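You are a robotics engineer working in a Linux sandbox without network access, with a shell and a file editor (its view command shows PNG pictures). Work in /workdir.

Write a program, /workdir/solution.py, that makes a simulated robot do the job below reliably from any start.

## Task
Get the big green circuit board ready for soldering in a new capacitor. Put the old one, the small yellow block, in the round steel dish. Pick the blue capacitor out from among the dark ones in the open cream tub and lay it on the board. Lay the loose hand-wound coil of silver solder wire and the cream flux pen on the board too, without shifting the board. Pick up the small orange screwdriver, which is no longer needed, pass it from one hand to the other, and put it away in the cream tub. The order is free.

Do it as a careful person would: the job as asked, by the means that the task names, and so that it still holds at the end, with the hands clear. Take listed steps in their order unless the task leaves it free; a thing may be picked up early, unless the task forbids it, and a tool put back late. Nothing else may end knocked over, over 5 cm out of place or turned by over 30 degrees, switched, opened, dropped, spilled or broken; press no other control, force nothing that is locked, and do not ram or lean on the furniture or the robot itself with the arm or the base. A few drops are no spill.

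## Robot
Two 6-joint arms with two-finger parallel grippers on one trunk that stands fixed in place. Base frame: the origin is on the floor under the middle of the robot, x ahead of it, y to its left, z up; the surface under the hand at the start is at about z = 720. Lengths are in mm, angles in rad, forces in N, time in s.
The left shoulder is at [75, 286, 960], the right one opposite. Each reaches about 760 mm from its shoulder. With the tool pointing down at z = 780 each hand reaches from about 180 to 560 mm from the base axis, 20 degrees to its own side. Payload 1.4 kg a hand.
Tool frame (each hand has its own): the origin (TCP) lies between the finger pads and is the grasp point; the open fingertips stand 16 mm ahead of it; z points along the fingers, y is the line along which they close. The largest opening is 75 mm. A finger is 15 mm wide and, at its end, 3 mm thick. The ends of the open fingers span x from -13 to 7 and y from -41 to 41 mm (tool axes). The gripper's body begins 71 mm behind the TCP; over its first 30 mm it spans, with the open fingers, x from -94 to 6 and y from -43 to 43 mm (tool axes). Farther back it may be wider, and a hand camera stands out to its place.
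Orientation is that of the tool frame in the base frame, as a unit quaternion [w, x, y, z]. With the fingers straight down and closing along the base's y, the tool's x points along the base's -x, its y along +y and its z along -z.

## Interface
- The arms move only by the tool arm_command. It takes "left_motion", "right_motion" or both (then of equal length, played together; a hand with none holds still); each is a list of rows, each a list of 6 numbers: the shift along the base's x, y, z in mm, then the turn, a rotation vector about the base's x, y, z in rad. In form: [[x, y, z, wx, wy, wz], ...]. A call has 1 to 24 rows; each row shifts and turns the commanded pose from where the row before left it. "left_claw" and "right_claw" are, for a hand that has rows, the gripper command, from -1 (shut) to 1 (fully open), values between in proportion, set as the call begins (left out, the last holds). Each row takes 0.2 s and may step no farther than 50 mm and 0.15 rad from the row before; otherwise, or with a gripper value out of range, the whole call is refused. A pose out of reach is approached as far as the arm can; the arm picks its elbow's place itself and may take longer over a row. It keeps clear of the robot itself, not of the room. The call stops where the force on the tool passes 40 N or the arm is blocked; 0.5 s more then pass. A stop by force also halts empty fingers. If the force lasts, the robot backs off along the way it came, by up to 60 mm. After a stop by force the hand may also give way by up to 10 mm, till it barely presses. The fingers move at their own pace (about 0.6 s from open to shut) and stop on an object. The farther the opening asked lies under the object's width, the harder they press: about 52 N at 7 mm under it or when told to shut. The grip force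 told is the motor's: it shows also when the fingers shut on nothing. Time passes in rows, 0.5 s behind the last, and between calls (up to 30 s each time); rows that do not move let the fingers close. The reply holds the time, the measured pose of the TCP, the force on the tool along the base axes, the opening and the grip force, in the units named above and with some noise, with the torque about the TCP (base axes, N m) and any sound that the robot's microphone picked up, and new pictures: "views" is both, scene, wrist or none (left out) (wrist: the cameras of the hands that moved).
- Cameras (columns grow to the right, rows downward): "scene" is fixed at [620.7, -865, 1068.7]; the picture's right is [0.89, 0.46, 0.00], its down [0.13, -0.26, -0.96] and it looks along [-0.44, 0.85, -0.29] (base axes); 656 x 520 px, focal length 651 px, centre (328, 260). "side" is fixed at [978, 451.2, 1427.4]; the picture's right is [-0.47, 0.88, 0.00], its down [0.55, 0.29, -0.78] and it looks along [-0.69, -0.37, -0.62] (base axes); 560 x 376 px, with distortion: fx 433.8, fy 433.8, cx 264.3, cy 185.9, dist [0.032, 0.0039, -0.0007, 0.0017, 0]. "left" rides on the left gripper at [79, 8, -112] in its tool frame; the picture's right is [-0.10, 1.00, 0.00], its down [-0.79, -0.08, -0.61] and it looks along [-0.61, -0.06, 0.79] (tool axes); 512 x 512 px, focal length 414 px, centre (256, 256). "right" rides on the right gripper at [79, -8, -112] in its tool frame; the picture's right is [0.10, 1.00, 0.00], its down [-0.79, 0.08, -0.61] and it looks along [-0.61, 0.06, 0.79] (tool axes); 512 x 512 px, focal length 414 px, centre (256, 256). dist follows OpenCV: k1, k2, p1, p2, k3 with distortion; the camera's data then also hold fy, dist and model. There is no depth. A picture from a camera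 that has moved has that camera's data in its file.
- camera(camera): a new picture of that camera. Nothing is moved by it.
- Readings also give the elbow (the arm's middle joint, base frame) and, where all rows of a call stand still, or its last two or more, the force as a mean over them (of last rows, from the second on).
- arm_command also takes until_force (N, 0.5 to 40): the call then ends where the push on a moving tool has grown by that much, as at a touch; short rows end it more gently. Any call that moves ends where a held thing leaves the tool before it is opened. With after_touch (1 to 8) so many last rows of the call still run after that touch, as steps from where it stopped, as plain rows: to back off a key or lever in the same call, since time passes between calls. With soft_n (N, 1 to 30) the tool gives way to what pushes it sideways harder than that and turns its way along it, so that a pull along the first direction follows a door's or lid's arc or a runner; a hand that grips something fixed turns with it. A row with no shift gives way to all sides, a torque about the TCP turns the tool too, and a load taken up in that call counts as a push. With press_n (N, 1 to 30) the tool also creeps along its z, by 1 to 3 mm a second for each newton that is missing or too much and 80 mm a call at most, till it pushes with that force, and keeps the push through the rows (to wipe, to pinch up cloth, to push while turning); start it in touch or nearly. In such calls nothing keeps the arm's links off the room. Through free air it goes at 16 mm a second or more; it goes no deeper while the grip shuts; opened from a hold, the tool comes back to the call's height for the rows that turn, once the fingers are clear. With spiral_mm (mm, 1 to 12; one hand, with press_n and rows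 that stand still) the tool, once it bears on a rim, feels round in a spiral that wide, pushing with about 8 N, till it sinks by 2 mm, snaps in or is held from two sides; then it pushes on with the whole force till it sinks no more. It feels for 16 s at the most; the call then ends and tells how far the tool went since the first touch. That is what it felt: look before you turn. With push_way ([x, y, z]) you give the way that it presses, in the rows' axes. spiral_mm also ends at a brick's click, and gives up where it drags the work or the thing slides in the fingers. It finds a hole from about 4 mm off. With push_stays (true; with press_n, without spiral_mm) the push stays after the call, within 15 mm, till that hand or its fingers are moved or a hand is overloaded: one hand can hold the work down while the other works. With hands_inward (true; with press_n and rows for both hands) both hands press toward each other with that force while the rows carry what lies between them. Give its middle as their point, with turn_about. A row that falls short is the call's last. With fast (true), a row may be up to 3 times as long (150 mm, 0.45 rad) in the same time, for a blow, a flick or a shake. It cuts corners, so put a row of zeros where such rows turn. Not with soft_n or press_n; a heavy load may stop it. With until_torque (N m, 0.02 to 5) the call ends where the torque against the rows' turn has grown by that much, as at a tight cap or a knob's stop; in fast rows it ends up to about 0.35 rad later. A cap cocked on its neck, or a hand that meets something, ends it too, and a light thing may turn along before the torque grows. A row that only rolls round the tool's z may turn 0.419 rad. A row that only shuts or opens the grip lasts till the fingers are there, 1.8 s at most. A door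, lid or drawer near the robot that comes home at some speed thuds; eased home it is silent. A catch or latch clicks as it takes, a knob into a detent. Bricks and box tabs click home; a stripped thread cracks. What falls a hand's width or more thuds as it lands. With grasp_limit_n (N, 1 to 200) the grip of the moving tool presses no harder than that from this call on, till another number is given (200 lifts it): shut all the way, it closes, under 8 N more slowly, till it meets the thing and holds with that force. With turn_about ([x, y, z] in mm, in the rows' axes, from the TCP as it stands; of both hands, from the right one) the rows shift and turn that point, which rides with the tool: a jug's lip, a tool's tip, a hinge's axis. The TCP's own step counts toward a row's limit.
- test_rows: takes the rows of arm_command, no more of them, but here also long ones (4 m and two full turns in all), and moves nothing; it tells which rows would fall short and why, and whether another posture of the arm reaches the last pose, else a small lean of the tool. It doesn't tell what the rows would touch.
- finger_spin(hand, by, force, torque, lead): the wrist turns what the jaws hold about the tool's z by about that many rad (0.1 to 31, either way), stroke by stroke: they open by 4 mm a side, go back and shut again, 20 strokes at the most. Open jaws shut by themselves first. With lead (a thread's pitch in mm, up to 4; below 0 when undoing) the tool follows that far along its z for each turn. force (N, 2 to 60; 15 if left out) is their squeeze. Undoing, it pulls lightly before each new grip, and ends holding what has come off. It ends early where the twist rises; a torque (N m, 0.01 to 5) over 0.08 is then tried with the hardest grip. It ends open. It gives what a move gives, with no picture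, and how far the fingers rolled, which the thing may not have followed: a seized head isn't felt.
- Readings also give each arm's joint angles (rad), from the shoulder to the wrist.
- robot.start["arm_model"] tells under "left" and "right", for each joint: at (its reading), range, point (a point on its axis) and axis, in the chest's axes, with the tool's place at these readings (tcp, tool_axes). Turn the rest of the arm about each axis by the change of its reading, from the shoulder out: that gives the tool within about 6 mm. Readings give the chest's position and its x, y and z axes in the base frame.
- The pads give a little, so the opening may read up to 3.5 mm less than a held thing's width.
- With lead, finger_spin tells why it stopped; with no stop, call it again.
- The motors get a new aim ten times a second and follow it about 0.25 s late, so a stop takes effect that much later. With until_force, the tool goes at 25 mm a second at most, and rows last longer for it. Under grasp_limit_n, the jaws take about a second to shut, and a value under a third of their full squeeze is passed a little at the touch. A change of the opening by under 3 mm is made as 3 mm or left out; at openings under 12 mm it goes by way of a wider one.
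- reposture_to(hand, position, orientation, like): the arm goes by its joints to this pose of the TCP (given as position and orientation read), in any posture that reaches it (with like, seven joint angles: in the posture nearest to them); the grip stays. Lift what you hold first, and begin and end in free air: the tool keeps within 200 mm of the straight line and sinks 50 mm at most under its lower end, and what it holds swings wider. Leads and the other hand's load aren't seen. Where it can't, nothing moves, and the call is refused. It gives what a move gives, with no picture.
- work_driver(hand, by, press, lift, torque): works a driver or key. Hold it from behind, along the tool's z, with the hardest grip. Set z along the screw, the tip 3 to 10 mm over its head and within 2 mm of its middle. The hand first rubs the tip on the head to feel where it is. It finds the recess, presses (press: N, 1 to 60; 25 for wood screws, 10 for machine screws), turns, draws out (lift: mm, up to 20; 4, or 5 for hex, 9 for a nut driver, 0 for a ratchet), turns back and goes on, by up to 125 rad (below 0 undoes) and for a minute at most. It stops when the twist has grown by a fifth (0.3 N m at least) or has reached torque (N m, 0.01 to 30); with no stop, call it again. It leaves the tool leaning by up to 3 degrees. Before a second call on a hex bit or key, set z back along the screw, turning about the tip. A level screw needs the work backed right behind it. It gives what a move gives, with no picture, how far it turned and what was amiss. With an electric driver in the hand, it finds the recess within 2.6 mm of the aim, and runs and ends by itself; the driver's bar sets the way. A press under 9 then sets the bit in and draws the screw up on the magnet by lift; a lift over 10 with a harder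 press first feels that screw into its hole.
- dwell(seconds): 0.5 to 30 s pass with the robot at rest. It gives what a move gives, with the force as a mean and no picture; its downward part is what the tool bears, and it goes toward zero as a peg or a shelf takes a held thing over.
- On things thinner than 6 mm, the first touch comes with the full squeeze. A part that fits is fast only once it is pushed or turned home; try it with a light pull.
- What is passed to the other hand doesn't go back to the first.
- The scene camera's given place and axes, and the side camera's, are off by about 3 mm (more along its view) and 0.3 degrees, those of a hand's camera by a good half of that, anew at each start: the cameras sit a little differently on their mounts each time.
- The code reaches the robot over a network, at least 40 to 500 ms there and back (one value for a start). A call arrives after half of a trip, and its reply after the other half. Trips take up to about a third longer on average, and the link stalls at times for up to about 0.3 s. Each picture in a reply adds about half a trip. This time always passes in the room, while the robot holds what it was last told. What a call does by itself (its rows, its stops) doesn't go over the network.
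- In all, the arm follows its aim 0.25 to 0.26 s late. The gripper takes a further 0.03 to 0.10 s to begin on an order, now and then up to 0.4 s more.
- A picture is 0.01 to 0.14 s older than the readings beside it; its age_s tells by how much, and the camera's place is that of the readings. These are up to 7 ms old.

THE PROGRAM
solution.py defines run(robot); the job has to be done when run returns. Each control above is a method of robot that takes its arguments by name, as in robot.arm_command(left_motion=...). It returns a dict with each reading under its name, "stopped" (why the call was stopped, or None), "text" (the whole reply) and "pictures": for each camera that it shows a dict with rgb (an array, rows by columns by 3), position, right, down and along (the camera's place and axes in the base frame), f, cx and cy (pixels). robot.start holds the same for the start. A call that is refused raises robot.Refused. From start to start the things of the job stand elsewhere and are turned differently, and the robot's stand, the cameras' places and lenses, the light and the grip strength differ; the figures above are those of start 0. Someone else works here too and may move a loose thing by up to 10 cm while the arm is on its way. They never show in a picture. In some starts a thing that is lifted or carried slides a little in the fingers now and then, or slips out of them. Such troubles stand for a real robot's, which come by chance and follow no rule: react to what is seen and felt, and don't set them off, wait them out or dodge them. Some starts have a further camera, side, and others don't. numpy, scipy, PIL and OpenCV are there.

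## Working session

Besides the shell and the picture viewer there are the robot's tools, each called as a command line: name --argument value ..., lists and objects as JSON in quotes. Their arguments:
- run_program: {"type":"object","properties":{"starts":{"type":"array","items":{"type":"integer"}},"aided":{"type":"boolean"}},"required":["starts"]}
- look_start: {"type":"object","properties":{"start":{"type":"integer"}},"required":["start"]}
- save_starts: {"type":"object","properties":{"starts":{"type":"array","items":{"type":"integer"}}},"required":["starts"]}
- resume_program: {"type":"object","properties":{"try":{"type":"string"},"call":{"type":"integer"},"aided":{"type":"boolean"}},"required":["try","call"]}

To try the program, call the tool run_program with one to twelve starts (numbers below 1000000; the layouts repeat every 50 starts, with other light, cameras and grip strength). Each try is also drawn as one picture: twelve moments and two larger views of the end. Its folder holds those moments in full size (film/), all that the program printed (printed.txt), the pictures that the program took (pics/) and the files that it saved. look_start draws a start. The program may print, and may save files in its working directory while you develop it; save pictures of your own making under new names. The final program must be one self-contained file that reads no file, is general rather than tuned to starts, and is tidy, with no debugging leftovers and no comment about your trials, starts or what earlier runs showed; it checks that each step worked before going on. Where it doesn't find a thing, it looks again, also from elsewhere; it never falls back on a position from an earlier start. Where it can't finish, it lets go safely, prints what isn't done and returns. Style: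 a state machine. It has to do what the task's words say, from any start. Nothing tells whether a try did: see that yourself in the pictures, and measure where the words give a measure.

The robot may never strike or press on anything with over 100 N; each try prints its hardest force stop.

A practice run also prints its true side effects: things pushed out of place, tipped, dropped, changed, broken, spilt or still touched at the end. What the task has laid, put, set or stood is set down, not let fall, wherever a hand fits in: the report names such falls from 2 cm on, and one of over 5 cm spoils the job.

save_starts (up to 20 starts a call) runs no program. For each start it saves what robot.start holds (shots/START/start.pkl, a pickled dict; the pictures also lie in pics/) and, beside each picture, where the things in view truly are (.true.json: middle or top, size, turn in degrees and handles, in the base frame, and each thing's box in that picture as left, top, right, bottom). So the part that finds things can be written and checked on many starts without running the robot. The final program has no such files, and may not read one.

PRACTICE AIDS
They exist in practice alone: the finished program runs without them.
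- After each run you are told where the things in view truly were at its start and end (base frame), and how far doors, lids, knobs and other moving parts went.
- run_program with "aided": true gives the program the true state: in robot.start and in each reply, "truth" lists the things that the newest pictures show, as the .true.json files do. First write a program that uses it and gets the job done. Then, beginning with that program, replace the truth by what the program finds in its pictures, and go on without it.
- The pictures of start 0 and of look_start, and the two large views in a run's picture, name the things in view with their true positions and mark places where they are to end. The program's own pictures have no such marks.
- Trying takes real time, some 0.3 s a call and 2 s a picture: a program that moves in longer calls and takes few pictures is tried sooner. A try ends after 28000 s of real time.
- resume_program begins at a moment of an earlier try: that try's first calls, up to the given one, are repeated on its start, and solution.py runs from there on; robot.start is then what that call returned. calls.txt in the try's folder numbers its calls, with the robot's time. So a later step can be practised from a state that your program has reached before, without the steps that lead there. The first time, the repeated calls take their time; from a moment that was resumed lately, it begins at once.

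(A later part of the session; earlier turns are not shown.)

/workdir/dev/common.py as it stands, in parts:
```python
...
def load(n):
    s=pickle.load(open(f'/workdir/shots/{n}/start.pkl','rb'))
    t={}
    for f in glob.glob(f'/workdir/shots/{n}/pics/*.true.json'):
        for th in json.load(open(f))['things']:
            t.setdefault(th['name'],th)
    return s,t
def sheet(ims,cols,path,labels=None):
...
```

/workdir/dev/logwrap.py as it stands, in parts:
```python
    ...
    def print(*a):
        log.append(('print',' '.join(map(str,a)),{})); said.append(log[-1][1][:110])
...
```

View /workdir/dev/a.png

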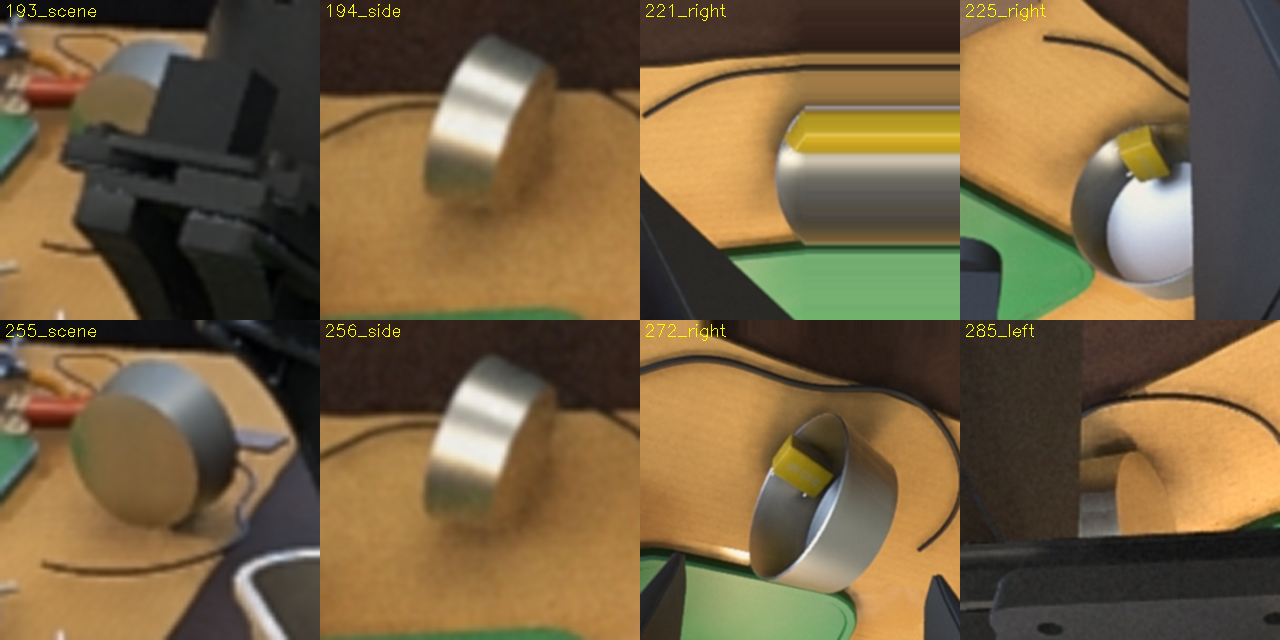

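run_program --starts '[7102,7107,7113,7119,7124,7126,7131,7135,7143,7146]'

```text
start 7102: the program ran to its end; ended at 360 s after 194 calls; force stops 0; side effects: none; picture: runs/043_start7102/film.png
truly, at the start (base frame, mm): yellow film capacitor middle [497.0, -376.0, 727.0], turned -133.0 degrees; steel dish middle [610.0, -224.0, 744.0], turned 108.0 degrees; blue film capacitor middle [427.0, -99.0, 752.0], turned -155.0 degrees; green circuit board middle [419.0, 241.0, 731.0], turned 180.0 degrees; hand coil of solder middle [593.0, 296.0, 728.0], turned -107.0 degrees; flux pen middle [336.0, -308.0, 728.0], turned 82.0 degrees; orange screwdriver middle [467.0, -509.0, 726.0], turned -140.0 degrees; open parts tub middle [389.0, -120.0, 755.0], turned 165.0 degrees; black one microfarad capacitor middle [363.0, -164.0, 752.0], turned -113.0 degrees; brown four microfarad capacitor middle [411.0, -178.0, 755.0], turned -123.0 degrees; black two microfarad capacitor middle [358.0, -166.0, 733.0], turned -110.0 degrees; black one-point-five microfarad capacitor middle [357.0, -91.0, 730.0], turned -105.0 degrees; brown five microfarad capacitor middle [403.0, -173.0, 734.0], turned -115.0 degrees; black point-three microfarad capacitor middle [418.0, -129.0, 732.0], turned 167.0 degrees; black eight microfarad capacitor middle [424.0, -87.0, 733.0], turned 165.0 degrees; black wire offcut middle [573.0, -264.0, 726.0]
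truly, at the end (base frame, mm): yellow film capacitor middle [610.0, -223.0, 735.0], turned -178.0 degrees; steel dish middle [610.0, -224.0, 744.0], turned 108.0 degrees; blue film capacitor middle [422.0, 266.0, 754.0], turned -180.0 degrees; green circuit board middle [419.0, 241.0, 731.0], turned 180.0 degrees; hand coil of solder middle [397.0, 340.0, 744.0], turned 173.0 degrees; flux pen middle [404.0, 154.0, 762.0], turned 61.0 degrees; orange screwdriver middle [356.0, -118.0, 742.0], turned -130.0 degrees; open parts tub middle [389.0, -120.0, 755.0], turned 165.0 degrees; forty-seven ohm resistor middle [600.0, 493.0, 725.0], turned -82.0 degrees; brown four microfarad capacitor middle [411.0, -178.0, 755.0], turned -123.0 degrees; black one microfarad capacitor middle [363.0, -164.0, 752.0], turned -113.0 degrees; black two microfarad capacitor middle [359.0, -166.0, 733.0], turned -110.0 degrees; brown five microfarad capacitor middle [403.0, -173.0, 734.0], turned -115.0 degrees; black wire offcut middle [573.0, -264.0, 726.0]; rusty flat file middle [665.0, -444.0, 726.0], turned 164.0 degrees; green nine-volt battery middle [670.0, 498.0, 728.0], turned -100.0 degrees
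truly, parts that move: solder pump button slides from 0 (shut) to 3 (open) mm: -0 at the start, -0 to -0 on the way, -0 at the end; long-nose pliers handle turns from 0 (shut) to 32 (open) degrees: -0 at the start, -0 to -0 on the way, -0 at the end; wire strippers handle turns from 0 (shut) to 32 (open) degrees: -0 at the start, -0 to -0 on the way, -0 at the end

start 7107: the program ran to its end; ended at 389 s after 210 calls; force stops 0; side effects: none; picture: runs/043_start7107/film.png
truly, at the start (base frame, mm): yellow film capacitor middle [475.0, -367.0, 727.0], turned -120.0 degrees; steel dish middle [555.0, -220.0, 745.0], turned -155.0 degrees; blue film capacitor middle [288.0, -65.0, 752.0], turned -36.0 degrees; green circuit board middle [375.0, 223.0, 731.0], turned -1.0 degrees; hand coil of solder middle [528.0, 276.0, 728.0], turned -73.0 degrees; flux pen middle [388.0, -287.0, 728.0], turned 180.0 degrees; orange screwdriver middle [277.0, -374.0, 726.0], turned -62.0 degrees; open parts tub middle [325.0, -88.0, 755.0], turned -77.0 degrees; brown four microfarad capacitor middle [365.0, -41.0, 755.0], turned -4.0 degrees; black point-three microfarad capacitor middle [318.0, -58.0, 732.0], turned -74.0 degrees; black eight microfarad capacitor middle [279.0, -73.0, 733.0], turned -76.0 degrees; brown five microfarad capacitor middle [365.0, -51.0, 734.0], turned 4.0 degrees; black one microfarad capacitor middle [376.0, -90.0, 752.0], turned 6.0 degrees; black two microfarad capacitor middle [380.0, -93.0, 733.0], turned 9.0 degrees; black one-point-five microfarad capacitor middle [315.0, -130.0, 730.0], turned 14.0 degrees; red test probe middle [530.0, -26.0, 731.0], turned -74.0 degrees
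truly, at the end (base frame, mm): yellow film capacitor middle [558.0, -218.0, 736.0], turned 4.0 degrees; steel dish middle [555.0, -220.0, 745.0], turned -155.0 degrees; blue film capacitor middle [369.0, 200.0, 754.0], turned -118.0 degrees; green circuit board middle [375.0, 223.0, 731.0], turned -1.0 degrees; hand coil of solder middle [399.0, 309.0, 758.0], turned 3.0 degrees; flux pen middle [402.0, 129.0, 749.0], turned -105.0 degrees; orange screwdriver middle [344.0, -147.0, 729.0], turned 18.0 degrees; open parts tub middle [325.0, -88.0, 755.0], turned -77.0 degrees; forty-seven ohm resistor middle [550.0, 493.0, 725.0], turned -82.0 degrees; rusty flat file middle [615.0, -444.0, 726.0], turned 164.0 degrees; black wire offcut middle [523.0, -264.0, 726.0]; board brush middle [609.0, 565.0, 728.0], turned 2.0 degrees; red screwdriver middle [713.0, -418.0, 736.0], turned -6.0 degrees; black one-point-five microfarad capacitor middle [315.0, -128.0, 730.0], turned 13.0 degrees; copper wire coil middle [646.0, 336.0, 775.0], turned -72.0 degrees; grey wire offcut middle [666.0, -551.0, 725.0]
truly, parts that move: long-nose pliers handle turns from 0 (shut) to 32 (open) degrees: -0 at the start, -0 to -0 on the way, -0 at the end; wire strippers handle turns from 0 (shut) to 32 (open) degrees: -0 at the start, -0 to -0 on the way, -0 at the end; crocodile clip jaw turns from 0 (shut) to 24 (open) degrees: -0 at the start, -0 to -0 on the way, -0 at the end; solder pump button slides from 0 (shut) to 3 (open) mm: -0 at the start, -0 to -0 on the way, -0 at the end
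coil of solder: it has shifted

start 7113: the program ran to its end; ended at 476 s after 206 calls; force stops 0; side effects: none; picture: runs/043_start7113/film.png
truly, at the start (base frame, mm): yellow film capacitor middle [357.0, -259.0, 727.0], turned -141.0 degrees; steel dish middle [501.0, -238.0, 744.0], turned 64.0 degrees; blue film capacitor middle [307.0, -154.0, 752.0], turned 129.0 degrees; green circuit board middle [324.0, 355.0, 731.0], turned -175.0 degrees; hand coil of solder middle [482.0, 334.0, 728.0], turned -86.0 degrees; flux pen middle [248.0, -304.0, 728.0], turned -34.0 degrees; orange screwdriver middle [330.0, -420.0, 726.0], turned -122.0 degrees; open parts tub middle [278.0, -122.0, 755.0], turned 89.0 degrees; brown four microfarad capacitor middle [227.0, -157.0, 755.0], turned 161.0 degrees; black one microfarad capacitor middle [229.0, -107.0, 752.0], turned 171.0 degrees; black point-three microfarad capacitor middle [277.0, -153.0, 732.0], turned 91.0 degrees; black eight microfarad capacitor middle [318.0, -148.0, 733.0], turned 89.0 degrees; brown five microfarad capacitor middle [230.0, -148.0, 734.0], turned 169.0 degrees; black one-point-five microfarad capacitor middle [298.0, -84.0, 730.0], turned 179.0 degrees; black two microfarad capacitor middle [226.0, -104.0, 733.0], turned 174.0 degrees; red test probe middle [480.0, 24.0, 731.0], turned -74.0 degrees
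truly, at the end (base frame, mm): yellow film capacitor middle [498.0, -237.0, 735.0], turned 151.0 degrees; steel dish middle [501.0, -238.0, 744.0], turned 64.0 degrees; blue film capacitor middle [323.0, 376.0, 754.0], turned -96.0 degrees; green circuit board middle [324.0, 355.0, 731.0], turned -175.0 degrees; hand coil of solder middle [339.0, 439.0, 744.0], turned -32.0 degrees; flux pen middle [330.0, 273.0, 761.0], turned 82.0 degrees; orange screwdriver middle [271.0, -101.0, 738.0], turned 139.0 degrees; open parts tub middle [278.0, -122.0, 755.0], turned 89.0 degrees; forty-seven ohm resistor middle [500.0, 543.0, 725.0], turned -82.0 degrees; green nine-volt battery middle [570.0, 548.0, 728.0], turned -100.0 degrees; rusty flat file middle [565.0, -394.0, 726.0], turned 164.0 degrees; board brush middle [559.0, 615.0, 728.0], turned 2.0 degrees; copper wire coil middle [596.0, 386.0, 775.0], turned -72.0 degrees; red screwdriver middle [663.0, -368.0, 736.0], turned -6.0 degrees; brown four microfarad capacitor middle [227.0, -157.0, 755.0], turned 161.0 degrees; grey cable hank middle [598.0, 364.0, 749.0], turned -73.0 degrees
truly, parts that move: long-nose pliers handle turns from 0 (shut) to 32 (open) degrees: -0 at the start, -0 to -0 on the way, -0 at the end; solder pump button slides from 0 (shut) to 3 (open) mm: -0 at the start, -0 to -0 on the way, -0 at the end; wire strippers handle turns from 0 (shut) to 32 (open) degrees: -0 at the start, -0 to -0 on the way, -0 at the end; crocodile clip jaw turns from 0 (shut) to 24 (open) degrees: -0 at the start, -0 to -0 on the way, -0 at the end; solder pump plunger slides from 0 (shut) to 32 (open) mm: -0 at the start, -0 to -0 on the way, -0 at the end

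start 7119: the program ran to its end; ended at 379 s after 194 calls; force stops 0; side effects: none; picture: runs/043_start7119/film.png
truly, at the start (base frame, mm): yellow film capacitor middle [412.0, -291.0, 727.0], turned -101.0 degrees; steel dish middle [549.0, -186.0, 744.0], turned 117.0 degrees; blue film capacitor middle [390.0, -38.0, 752.0], turned -158.0 degrees; green circuit board middle [328.0, 285.0, 731.0], turned 179.0 degrees; hand coil of solder middle [533.0, 420.0, 728.0], turned 111.0 degrees; flux pen middle [285.0, -264.0, 728.0], turned -98.0 degrees; orange screwdriver middle [366.0, -427.0, 726.0], turned -98.0 degrees; open parts tub middle [351.0, -56.0, 755.0], turned 161.0 degrees; black one-point-five microfarad capacitor middle [321.0, -25.0, 730.0], turned -108.0 degrees; black one microfarad capacitor middle [322.0, -98.0, 752.0], turned -116.0 degrees; black eight microfarad capacitor middle [388.0, -26.0, 733.0], turned 162.0 degrees; black two microfarad capacitor middle [318.0, -100.0, 733.0], turned -113.0 degrees; black point-three microfarad capacitor middle [380.0, -67.0, 732.0], turned 164.0 degrees; brown four microfarad capacitor middle [369.0, -115.0, 755.0], turned -126.0 degrees; brown five microfarad capacitor middle [361.0, -110.0, 734.0], turned -118.0 degrees; red test probe middle [530.0, 24.0, 731.0], turned -74.0 degrees
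truly, at the end (base frame, mm): yellow film capacitor middle [547.0, -188.0, 735.0], turned -123.0 degrees; steel dish middle [549.0, -186.0, 744.0], turned 117.0 degrees; blue film capacitor middle [327.0, 307.0, 754.0], turned 110.0 degrees; green circuit board middle [328.0, 285.0, 731.0], turned 179.0 degrees; hand coil of solder middle [340.0, 398.0, 742.0], turned 61.0 degrees; flux pen middle [324.0, 196.0, 762.0], turned -100.0 degrees; orange screwdriver middle [336.0, -49.0, 739.0], turned -119.0 degrees; open parts tub middle [351.0, -56.0, 755.0], turned 161.0 degrees; forty-seven ohm resistor middle [550.0, 543.0, 725.0], turned -82.0 degrees; rusty flat file middle [615.0, -394.0, 726.0], turned 164.0 degrees; green nine-volt battery middle [620.0, 548.0, 728.0], turned -100.0 degrees; board brush middle [609.0, 615.0, 728.0], turned 2.0 degrees; copper wire coil middle [646.0, 386.0, 775.0], turned -72.0 degrees; red screwdriver middle [713.0, -368.0, 736.0], turned -6.0 degrees; black wire offcut middle [523.0, -214.0, 726.0]; brown four microfarad capacitor middle [369.0, -115.0, 755.0], turned -126.0 degrees
truly, parts that move: long-nose pliers handle turns from 0 (shut) to 32 (open) degrees: -0 at the start, -0 to -0 on the way, -0 at the end; wire strippers handle turns from 0 (shut) to 32 (open) degrees: -0 at the start, -0 to -0 on the way, -0 at the end; solder pump button slides from 0 (shut) to 3 (open) mm: -0 at the start, -0 to -0 on the way, -0 at the end

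start 7124: the program ran to its end; ended at 367 s after 196 calls; force stops 0; side effects: none; picture: runs/043_start7124/film.png
truly, at the start (base frame, mm): yellow film capacitor middle [481.0, -309.0, 727.0], turned -95.0 degrees; steel dish middle [614.0, -204.0, 747.0], turned -77.0 degrees; blue film capacitor middle [310.0, -168.0, 752.0], turned 38.0 degrees; green circuit board middle [417.0, 176.0, 731.0], turned 11.0 degrees; hand coil of solder middle [605.0, 308.0, 728.0], turned -92.0 degrees; flux pen middle [339.0, -345.0, 728.0], turned 173.0 degrees; orange screwdriver middle [528.0, -339.0, 726.0], turned 84.0 degrees; open parts tub middle [343.0, -139.0, 755.0], turned -3.0 degrees; brown four microfarad capacitor middle [309.0, -88.0, 755.0], turned 70.0 degrees; black eight microfarad capacitor middle [316.0, -179.0, 733.0], turned -2.0 degrees; black one microfarad capacitor middle [359.0, -90.0, 752.0], turned 80.0 degrees; brown five microfarad capacitor middle [318.0, -91.0, 734.0], turned 78.0 degrees; black point-three microfarad capacitor middle [312.0, -137.0, 732.0], turned 0.0 degrees; black two microfarad capacitor middle [362.0, -87.0, 733.0], turned 83.0 degrees; black one-point-five microfarad capacitor middle [381.0, -160.0, 730.0], turned 88.0 degrees; black wire offcut middle [573.0, -264.0, 726.0]
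truly, at the end (base frame, mm): yellow film capacitor middle [621.0, -204.0, 737.0], turned -86.0 degrees; steel dish middle [614.0, -204.0, 747.0], turned -77.0 degrees; blue film capacitor middle [412.0, 195.0, 757.0], turned 96.0 degrees; green circuit board middle [417.0, 176.0, 731.0], turned 11.0 degrees; hand coil of solder middle [377.0, 264.0, 757.0], turned -175.0 degrees; flux pen middle [405.0, 81.0, 747.0], turned -86.0 degrees; orange screwdriver middle [387.0, -163.0, 752.0], turned 52.0 degrees; open parts tub middle [343.0, -140.0, 755.0], turned -3.0 degrees; forty-seven ohm resistor middle [600.0, 493.0, 725.0], turned -82.0 degrees; black eight microfarad capacitor middle [314.0, -178.0, 733.0], turned -1.0 degrees; black one-point-five microfarad capacitor middle [381.0, -160.0, 730.0], turned 87.0 degrees; black point-three microfarad capacitor middle [312.0, -137.0, 732.0], turned 0.0 degrees; black wire offcut middle [573.0, -264.0, 726.0]; rusty flat file middle [665.0, -444.0, 726.0], turned 164.0 degrees; green nine-volt battery middle [670.0, 498.0, 728.0], turned -100.0 degrees; board brush middle [659.0, 565.0, 728.0], turned 2.0 degrees
truly, parts that move: solder pump button slides from 0 (shut) to 3 (open) mm: -0 at the start, -0 to -0 on the way, -0 at the end; long-nose pliers handle turns from 0 (shut) to 32 (open) degrees: -0 at the start, -0 to -0 on the way, -0 at the end; solder pump plunger slides from 0 (shut) to 32 (open) mm: -0 at the start, -0 to -0 on the way, -0 at the end; crocodile clip jaw turns from 0 (shut) to 24 (open) degrees: -0 at the start, -0 to -0 on the way, -0 at the end

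start 7126: the program ran to its end; ended at 428 s after 209 calls; force stops 0; side effects: none; picture: runs/043_start7126/film.png
truly, at the start (base frame, mm): yellow film capacitor middle [477.0, -305.0, 727.0], turned 29.0 degrees; steel dish middle [566.0, -190.0, 744.0], turned 78.0 degrees; blue film capacitor middle [271.0, -137.0, 752.0], turned 46.0 degrees; green circuit board middle [330.0, 310.0, 731.0], turned 167.0 degrees; hand coil of solder middle [553.0, 333.0, 728.0], turned -99.0 degrees; flux pen middle [298.0, -274.0, 728.0], turned 149.0 degrees; orange screwdriver middle [340.0, -410.0, 726.0], turned -160.0 degrees; open parts tub middle [299.0, -104.0, 755.0], turned 5.0 degrees; brown four microfarad capacitor middle [258.0, -58.0, 755.0], turned 78.0 degrees; black one microfarad capacitor middle [308.0, -54.0, 752.0], turned 88.0 degrees; black eight microfarad capacitor middle [278.0, -147.0, 733.0], turned 6.0 degrees; black one-point-five microfarad capacitor middle [339.0, -119.0, 730.0], turned 96.0 degrees; brown five microfarad capacitor middle [267.0, -59.0, 734.0], turned 86.0 degrees; black two microfarad capacitor middle [311.0, -50.0, 733.0], turned 91.0 degrees; black point-three microfarad capacitor middle [268.0, -106.0, 732.0], turned 8.0 degrees; black wire offcut middle [523.0, -214.0, 726.0]
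truly, at the end (base frame, mm): yellow film capacitor middle [566.0, -190.0, 735.0], turned 42.0 degrees; steel dish middle [566.0, -190.0, 744.0], turned 79.0 degrees; blue film capacitor middle [335.0, 326.0, 755.0], turned -123.0 degrees; green circuit board middle [330.0, 310.0, 731.0], turned 167.0 degrees; hand coil of solder middle [332.0, 387.0, 746.0], turned -148.0 degrees; flux pen middle [307.0, 225.0, 761.0], turned -124.0 degrees; orange screwdriver middle [320.0, -97.0, 740.0], turned 86.0 degrees; open parts tub middle [299.0, -104.0, 755.0], turned 5.0 degrees; forty-seven ohm resistor middle [550.0, 543.0, 725.0], turned -82.0 degrees; green nine-volt battery middle [620.0, 548.0, 728.0], turned -100.0 degrees; rusty flat file middle [615.0, -394.0, 726.0], turned 164.0 degrees; board brush middle [609.0, 615.0, 728.0], turned 2.0 degrees; copper wire coil middle [646.0, 386.0, 775.0], turned -72.0 degrees; black eight microfarad capacitor middle [266.0, -139.0, 733.0], turned 7.0 degrees; red screwdriver middle [713.0, -368.0, 736.0], turned -6.0 degrees; black wire offcut middle [523.0, -214.0, 726.0]
truly, parts that move: long-nose pliers handle turns from 0 (shut) to 32 (open) degrees: -0 at the start, -0 to -0 on the way, -0 at the end; wire strippers handle turns from 0 (shut) to 32 (open) degrees: -0 at the start, -0 to -0 on the way, -0 at the end; crocodile clip jaw turns from 0 (shut) to 24 (open) degrees: -0 at the start, -0 to -0 on the way, -0 at the end; solder pump button slides from 0 (shut) to 3 (open) mm: -0 at the start, -0 to -0 on the way, -0 at the end

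start 7131: the program ran to its end; ended at 479 s after 211 calls; force stops 0; side effects: none; picture: runs/043_start7131/film.png
truly, at the start (base frame, mm): yellow film capacitor middle [425.0, -323.0, 727.0], turned -73.0 degrees; steel dish middle [551.0, -248.0, 744.0], turned 65.0 degrees; blue film capacitor middle [341.0, -50.0, 752.0], turned -123.0 degrees; green circuit board middle [356.0, 295.0, 731.0], turned 166.0 degrees; hand coil of solder middle [561.0, 259.0, 728.0], turned -87.0 degrees; flux pen middle [286.0, -267.0, 728.0], turned 161.0 degrees; orange screwdriver middle [453.0, -493.0, 726.0], turned 89.0 degrees; open parts tub middle [319.0, -88.0, 755.0], turned -164.0 degrees; black eight microfarad capacitor middle [332.0, -42.0, 733.0], turned -163.0 degrees; black one microfarad capacitor middle [320.0, -139.0, 752.0], turned -81.0 degrees; brown four microfarad capacitor middle [368.0, -126.0, 755.0], turned -91.0 degrees; black one-point-five microfarad capacitor middle [277.0, -80.0, 730.0], turned -73.0 degrees; black two microfarad capacitor middle [317.0, -143.0, 733.0], turned -78.0 degrees; black point-three microfarad capacitor middle [349.0, -80.0, 732.0], turned -161.0 degrees; brown five microfarad capacitor middle [358.0, -126.0, 734.0], turned -83.0 degrees; black wire offcut middle [523.0, -264.0, 726.0]
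truly, at the end (base frame, mm): yellow film capacitor middle [548.0, -251.0, 735.0], turned 13.0 degrees; steel dish middle [551.0, -248.0, 744.0], turned 65.0 degrees; blue film capacitor middle [361.0, 313.0, 755.0], turned 53.0 degrees; green circuit board middle [356.0, 295.0, 731.0], turned 166.0 degrees; hand coil of solder middle [363.0, 368.0, 746.0], turned -135.0 degrees; flux pen middle [334.0, 213.0, 761.0], turned -127.0 degrees; orange screwdriver middle [299.0, -89.0, 739.0], turned -84.0 degrees; open parts tub middle [319.0, -88.0, 755.0], turned -164.0 degrees; forty-seven ohm resistor middle [550.0, 493.0, 725.0], turned -82.0 degrees; rusty flat file middle [615.0, -444.0, 726.0], turned 164.0 degrees; black wire offcut middle [523.0, -264.0, 726.0]; board brush middle [609.0, 565.0, 728.0], turned 2.0 degrees; black one microfarad capacitor middle [320.0, -139.0, 752.0], turned -81.0 degrees; red screwdriver middle [713.0, -418.0, 736.0], turned -6.0 degrees; black two microfarad capacitor middle [317.0, -143.0, 733.0], turned -78.0 degrees; brown four microfarad capacitor middle [368.0, -126.0, 755.0], turned -91.0 degrees
truly, parts that move: long-nose pliers handle turns from 0 (shut) to 32 (open) degrees: -0 at the start, -0 to -0 on the way, -0 at the end; solder pump button slides from 0 (shut) to 3 (open) mm: -0 at the start, -0 to -0 on the way, -0 at the end; wire strippers handle turns from 0 (shut) to 32 (open) degrees: -0 at the start, -0 to -0 on the way, -0 at the end

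start 7135: the program ran to its end; ended at 377 s after 197 calls; force stops 0; side effects: none; picture: runs/043_start7135/film.png
truly, at the start (base frame, mm): yellow film capacitor middle [452.0, -269.0, 727.0], turned 7.0 degrees; steel dish middle [573.0, -224.0, 744.0], turned -170.0 degrees; blue film capacitor middle [330.0, -29.0, 752.0], turned -62.0 degrees; green circuit board middle [340.0, 245.0, 731.0], turned 177.0 degrees; hand coil of solder middle [543.0, 395.0, 728.0], turned 114.0 degrees; flux pen middle [313.0, -364.0, 728.0], turned -128.0 degrees; orange screwdriver middle [435.0, -436.0, 726.0], turned -135.0 degrees; open parts tub middle [352.0, -66.0, 755.0], turned -103.0 degrees; black eight microfarad capacitor middle [318.0, -33.0, 733.0], turned -102.0 degrees; brown four microfarad capacitor middle [408.0, -42.0, 755.0], turned -30.0 degrees; black point-three microfarad capacitor middle [359.0, -36.0, 732.0], turned -100.0 degrees; black one-point-five microfarad capacitor middle [325.0, -99.0, 730.0], turned -12.0 degrees; brown five microfarad capacitor middle [404.0, -50.0, 734.0], turned -22.0 degrees; black one microfarad capacitor middle [397.0, -90.0, 752.0], turned -20.0 degrees; black two microfarad capacitor middle [400.0, -94.0, 733.0], turned -17.0 degrees; red test probe middle [530.0, 24.0, 731.0], turned -74.0 degrees
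truly, at the end (base frame, mm): yellow film capacitor middle [571.0, -225.0, 735.0], turned 33.0 degrees; steel dish middle [573.0, -224.0, 744.0], turned -170.0 degrees; blue film capacitor middle [342.0, 262.0, 755.0], turned 81.0 degrees; green circuit board middle [340.0, 245.0, 731.0], turned 177.0 degrees; hand coil of solder middle [365.0, 351.0, 742.0], turned 49.0 degrees; flux pen middle [334.0, 160.0, 761.0], turned -115.0 degrees; orange screwdriver middle [351.0, -86.0, 740.0], turned -24.0 degrees; open parts tub middle [352.0, -66.0, 755.0], turned -103.0 degrees; forty-seven ohm resistor middle [550.0, 543.0, 725.0], turned -82.0 degrees; green nine-volt battery middle [620.0, 548.0, 728.0], turned -100.0 degrees; rusty flat file middle [615.0, -394.0, 726.0], turned 164.0 degrees; board brush middle [609.0, 615.0, 728.0], turned 2.0 degrees; copper wire coil middle [646.0, 386.0, 775.0], turned -72.0 degrees; red screwdriver middle [713.0, -368.0, 736.0], turned -6.0 degrees; black wire offcut middle [523.0, -214.0, 726.0]; grey cable hank middle [648.0, 364.0, 749.0], turned -73.0 degrees
truly, parts that move: long-nose pliers handle turns from 0 (shut) to 32 (open) degrees: -0 at the start, -0 to -0 on the way, -0 at the end; wire strippers handle turns from 0 (shut) to 32 (open) degrees: -0 at the start, -0 to -0 on the way, -0 at the end; crocodile clip jaw turns from 0 (shut) to 24 (open) degrees: -0 at the start, -0 to -0 on the way, -0 at the end; solder pump button slides from 0 (shut) to 3 (open) mm: -0 at the start, -0 to -0 on the way, -0 at the end

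start 7143: the program ran to its end; ended at 377 s after 194 calls; force stops 0; side effects: none; picture: runs/043_start7143/film.png
truly, at the start (base frame, mm): yellow film capacitor middle [396.0, -183.0, 727.0], turned 35.0 degrees; steel dish middle [556.0, -133.0, 744.0], turned 55.0 degrees; blue film capacitor middle [350.0, -51.0, 752.0], turned 150.0 degrees; green circuit board middle [375.0, 321.0, 731.0], turned -1.0 degrees; hand coil of solder middle [555.0, 442.0, 728.0], turned 80.0 degrees; flux pen middle [304.0, -323.0, 728.0], turned -167.0 degrees; orange screwdriver middle [465.0, -309.0, 726.0], turned 97.0 degrees; open parts tub middle [311.0, -31.0, 755.0], turned 109.0 degrees; brown four microfarad capacitor middle [276.0, -82.0, 755.0], turned -178.0 degrees; black one-point-five microfarad capacitor middle [317.0, 12.0, 730.0], turned -160.0 degrees; black one microfarad capacitor middle [260.0, -34.0, 752.0], turned -168.0 degrees; brown five microfarad capacitor middle [275.0, -72.0, 734.0], turned -170.0 degrees; black point-three microfarad capacitor middle [320.0, -60.0, 732.0], turned 112.0 degrees; black eight microfarad capacitor middle [358.0, -42.0, 733.0], turned 110.0 degrees; black two microfarad capacitor middle [256.0, -32.0, 733.0], turned -165.0 degrees; red test probe middle [530.0, 74.0, 731.0], turned -74.0 degrees
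truly, at the end (base frame, mm): yellow film capacitor middle [556.0, -134.0, 735.0], turned 31.0 degrees; steel dish middle [556.0, -133.0, 744.0], turned 55.0 degrees; blue film capacitor middle [371.0, 337.0, 757.0], turned 106.0 degrees; green circuit board middle [375.0, 321.0, 731.0], turned -1.0 degrees; hand coil of solder middle [352.0, 416.0, 757.0], turned 160.0 degrees; flux pen middle [352.0, 215.0, 746.0], turned -76.0 degrees; orange screwdriver middle [299.0, -10.0, 729.0], turned -173.0 degrees; open parts tub middle [311.0, -31.0, 755.0], turned 109.0 degrees; forty-seven ohm resistor middle [550.0, 593.0, 725.0], turned -82.0 degrees; copper wire coil middle [646.0, 436.0, 775.0], turned -72.0 degrees; grey wire coil middle [652.0, 388.0, 775.0], turned -63.0 degrees; rusty flat file middle [615.0, -344.0, 726.0], turned 164.0 degrees; grey cable hank middle [648.0, 414.0, 749.0], turned -73.0 degrees; board brush middle [609.0, 665.0, 728.0], turned 2.0 degrees; red screwdriver middle [713.0, -318.0, 736.0], turned -6.0 degrees; grey wire offcut middle [666.0, -451.0, 725.0]
truly, parts that move: long-nose pliers handle turns from 0 (shut) to 32 (open) degrees: -0 at the start, -0 to -0 on the way, -0 at the end; wire strippers handle turns from 0 (shut) to 32 (open) degrees: -0 at the start, -0 to -0 on the way, -0 at the end; solder pump button slides from 0 (shut) to 3 (open) mm: -0 at the start, -0 to -0 on the way, -0 at the end; solder pump plunger slides from 0 (shut) to 32 (open) mm: -0 at the start, -0 to -0 on the way, -0 at the end

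start 7146: the program ran to its end; ended at 386 s after 208 calls; force stops 0; side effects: none; picture: runs/043_start7146/film.png
truly, at the start (base frame, mm): yellow film capacitor middle [433.0, -204.0, 727.0], turned -79.0 degrees; steel dish middle [614.0, -104.0, 747.0], turned -77.0 degrees; blue film capacitor middle [371.0, 53.0, 752.0], turned -49.0 degrees; green circuit board middle [391.0, 314.0, 731.0], turned 1.0 degrees; hand coil of solder middle [578.0, 363.0, 728.0], turned -95.0 degrees; flux pen middle [291.0, -188.0, 728.0], turned 82.0 degrees; orange screwdriver middle [464.0, -407.0, 726.0], turned 14.0 degrees; open parts tub middle [401.0, 22.0, 755.0], turned -90.0 degrees; black one-point-five microfarad capacitor middle [382.0, -17.0, 730.0], turned 1.0 degrees; black one microfarad capacitor middle [450.0, 9.0, 752.0], turned -7.0 degrees; black eight microfarad capacitor middle [360.0, 47.0, 733.0], turned -89.0 degrees; black two microfarad capacitor middle [454.0, 5.0, 733.0], turned -4.0 degrees; brown four microfarad capacitor middle [450.0, 59.0, 755.0], turned -17.0 degrees; black point-three microfarad capacitor middle [401.0, 53.0, 732.0], turned -87.0 degrees; brown five microfarad capacitor middle [448.0, 50.0, 734.0], turned -9.0 degrees; black wire offcut middle [573.0, -164.0, 726.0]
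truly, at the end (base frame, mm): yellow film capacitor middle [612.0, -108.0, 737.0], turned -150.0 degrees; steel dish middle [614.0, -104.0, 747.0], turned -77.0 degrees; blue film capacitor middle [389.0, 324.0, 757.0], turned -93.0 degrees; green circuit board middle [391.0, 314.0, 731.0], turned 1.0 degrees; hand coil of solder middle [413.0, 396.0, 758.0], turned -7.0 degrees; flux pen middle [388.0, 227.0, 748.0], turned 86.0 degrees; orange screwdriver middle [405.0, 1.0, 740.0], turned -12.0 degrees; open parts tub middle [401.0, 22.0, 755.0], turned -90.0 degrees; forty-seven ohm resistor middle [600.0, 593.0, 725.0], turned -82.0 degrees; copper wire coil middle [696.0, 436.0, 775.0], turned -72.0 degrees; rusty flat file middle [665.0, -344.0, 726.0], turned 164.0 degrees
truly, parts that move: solder pump button slides from 0 (shut) to 3 (open) mm: -0 at the start, -0 to -0 on the way, -0 at the end; long-nose pliers handle turns from 0 (shut) to 32 (open) degrees: -0 at the start, -0 to -0 on the way, -0 at the end; wire strippers handle turns from 0 (shut) to 32 (open) degrees: -0 at the start, -0 to -0 on the way, -0 at the end
screwdriver: it has shifted
```

```bash
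cd /workdir/runs; for d in 043_*; do echo "$d: $(cat $d/printed.txt | tr '\n' '|')"; done; ls 043_start7102 043_start7102/film; python3 - <<'E'
from PIL import Image
print(Image.open('/workdir/runs/043_start7102/film.png').size)
E
```

```text
043_start7102: 
043_start7107: coil of solder: it has shifted|
043_start7113: 
043_start7119: 
043_start7124: 
043_start7126: 
043_start7131: 
043_start7135: 
043_start7143: 
043_start7146: screwdriver: it has shifted|
043_start7102:
calls.txt
film
film.png
pics
printed.txt
solution.py

043_start7102/film:
00_0s.png
01_24s.png
02_74s.png
03_88s.png
04_112s.png
05_138s.png
06_170s.png
07_200s.png
08_229s.png
09_272s.png
10_319s.png
11_360s.png
(1280, 1000)
```

View /workdir/runs/043_start7124/film.png

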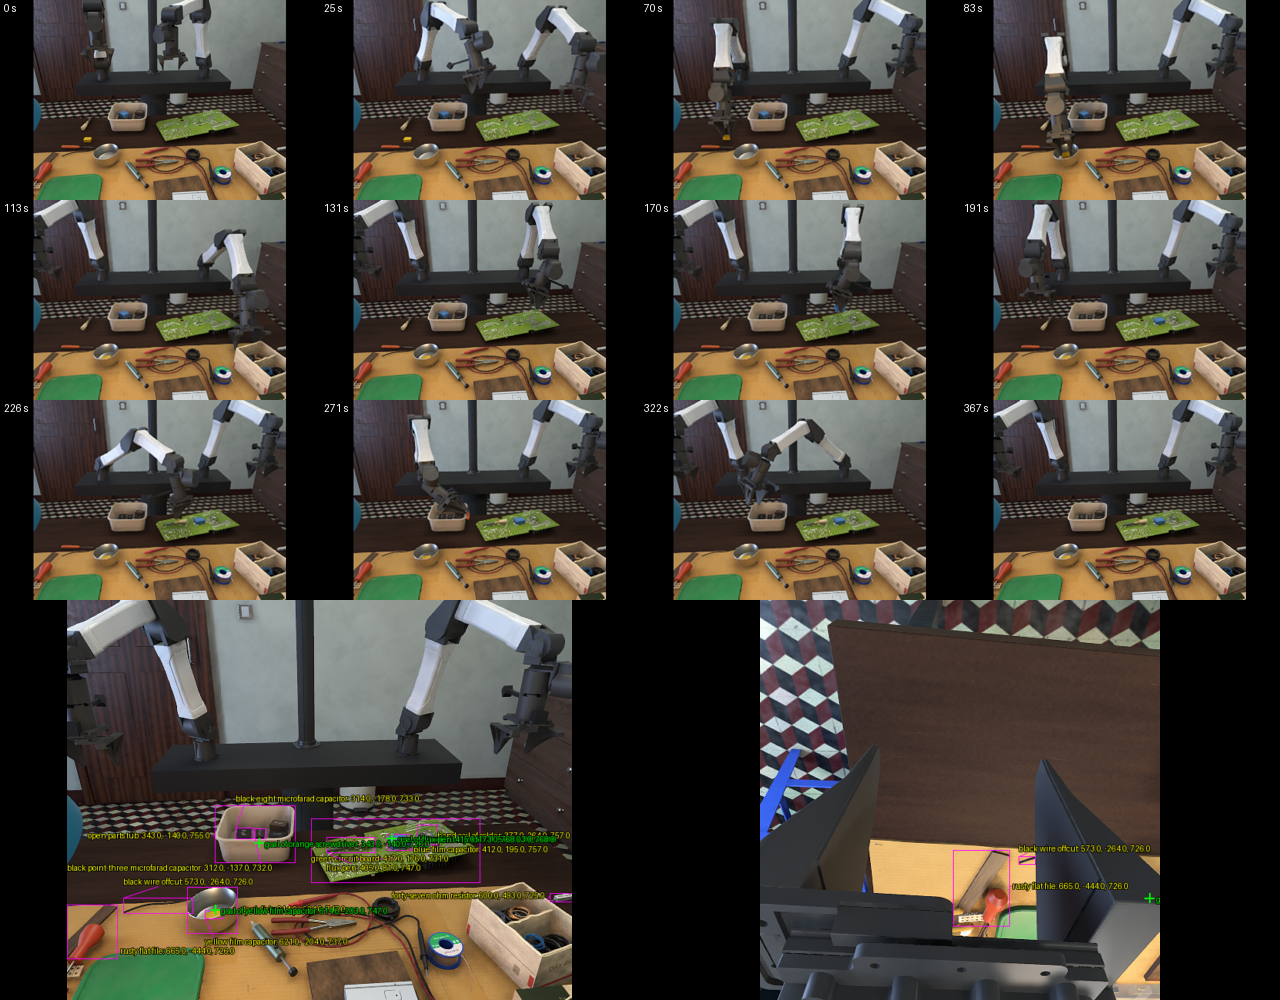

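```bash
cd /workdir/dev; cat t_crop.py | head -40; ls ../runs/043_start7124/pics | tail -24; grep -n -i "claw" ../runs/043_start7124/calls.txt | tail -14 | cut -c1-220
```

```text
# crops round a point in the pictures of a run without log: RUN x y z radius from to
from common import *
import sys
run=sys.argv[1]; P=np.array(sys.argv[2:5],float); rad=float(sys.argv[5]); a,b=map(int,sys.argv[6:8])
ims=[];lab=[]
for f in sorted(glob.glob(f'/workdir/runs/{run}/pics/*.json')):
    if 'true' in f or not a<=int(os.path.basename(f)[:3])<=b: continue
    j=json.load(open(f)); im=cv2.imread(f[:-5]+'.png')[...,::-1]
    R=np.array([j['right'],j['down'],j['along']]); l=R@(P-j['position'])
    if l[2]<0: continue
    u=l[:2]/l[2]*j['f']+[j['cx'],j['cy']]; r=int(rad*j['f']/l[2])
    if not(0<u[0]<im.shape[1] and 0<u[1]<im.shape[0]): continue
    c=cv2.getRectSubPix(np.ascontiguousarray(im),(2*r,2*r),tuple(u)); ims.append(cv2.resize(c,(320,320),interpolation=cv2.INTER_CUBIC)); lab.append(os.path.basename(f)[:-5])
sheet(ims[:12],4,'a.png',lab); print(lab)
157_right.json
157_right.png
163_right.json
163_right.png
189_left.json
189_left.png
190_scene.json
190_scene.png
191_side.json
191_side.png
203_left.json
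203_left.png
208_right.json
208_right.png
212_right.json
212_right.png
216_left.json
216_left.png
219_left.json
219_left.png
222_left.json
222_left.png
227_right.json
227_right.png
```

```bash
cd /workdir/dev; cat > t_end.py <<'E'
from common import *
T={7102:((389,-120),(419,241)),7107:((325,-88),(375,223)),7113:((278,-122),(324,355)),7119:((351,-56),(328,285)),7124:((343,-140),(417,176)),7126:((299,-104),(330,310)),7131:((319,-88),(356,295)),7135:((352,-66),(340,245)),7143:((311,-31),(375,321)),7146:((401,22),(391,314))}
for k,(name,rad) in enumerate((('a.png',120),('b.png',190))):
    ims=[];lab=[]
    for s,pp in T.items():
        P=np.array([*pp[k],745.])
        best=None
        for f in sorted(glob.glob(f'/workdir/runs/043_start{s}/pics/*.json')):
            if 'true' in f or 'scene' in f or 'side' in f: continue
            j=json.load(open(f))
            R=np.array([j['right'],j['down'],j['along']]); l=R@(P-j['position'])
            if l[2]<0: continue
            u=l[:2]/l[2]*j['f']+[j['cx'],j['cy']]
            if 130<u[0]<380 and 80<u[1]<300: best=f
        im=cv2.imread(best[:-5]+'.png')[...,::-1]
        ims.append(cv2.resize(np.ascontiguousarray(im),(320,320),interpolation=cv2.INTER_AREA)); lab.append(f'{s} '+os.path.basename(best)[:-5])
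    sheet(ims,5,name,lab)
E
python3 t_end.py
```

```text
(no output)
```

View /workdir/dev/a.png

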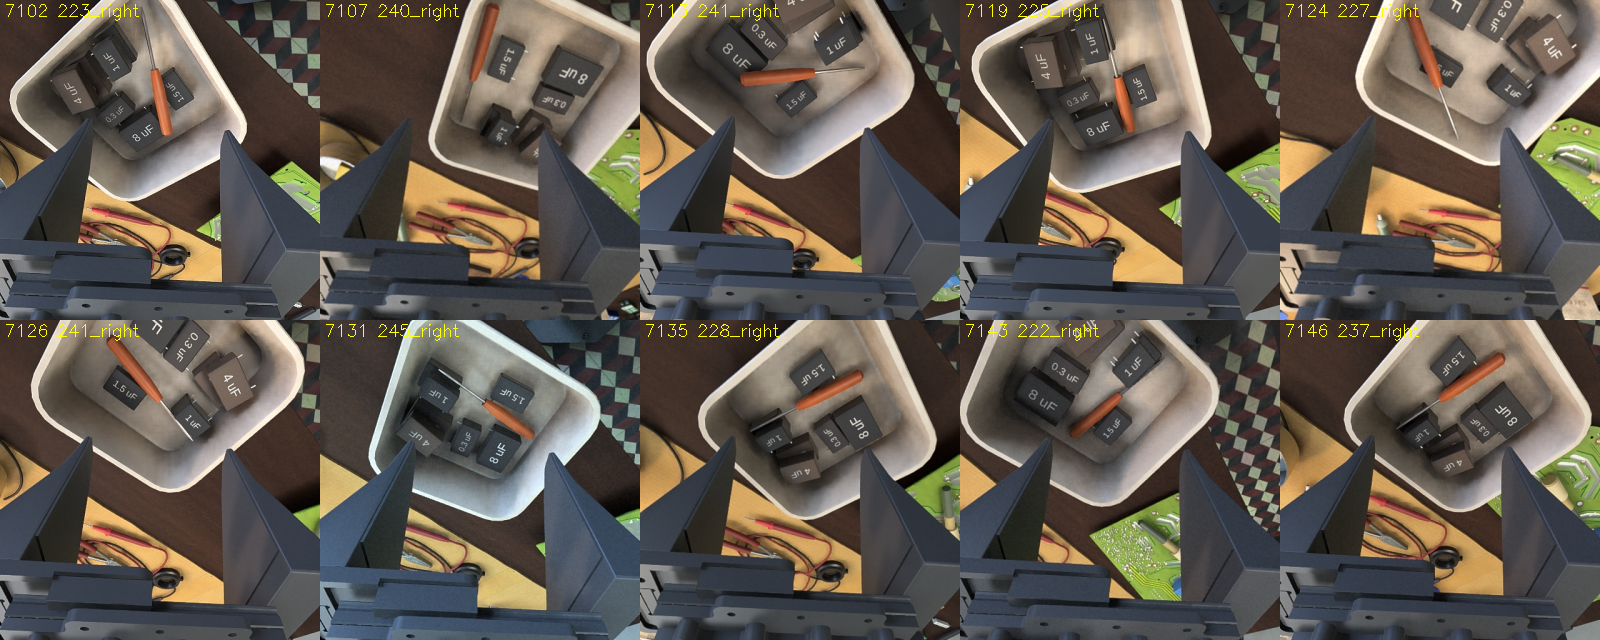

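View /workdir/dev/b.png

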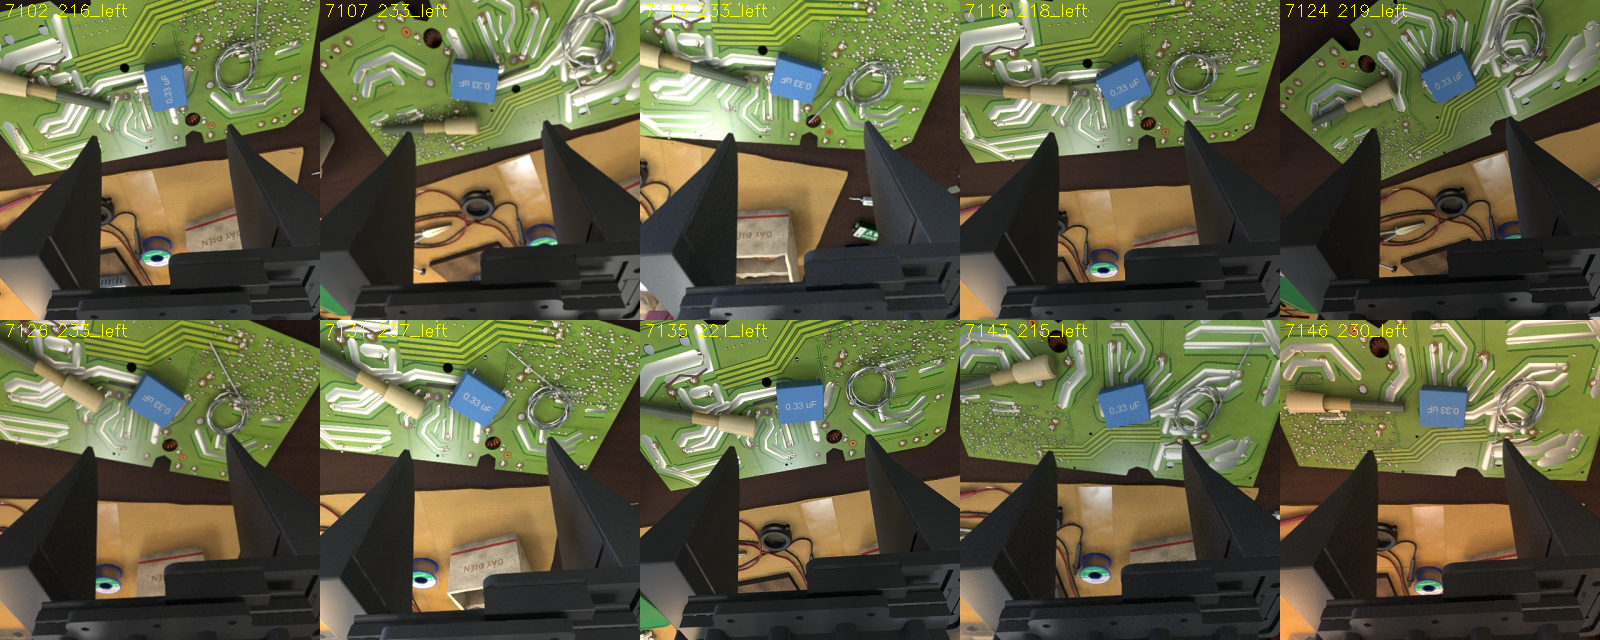

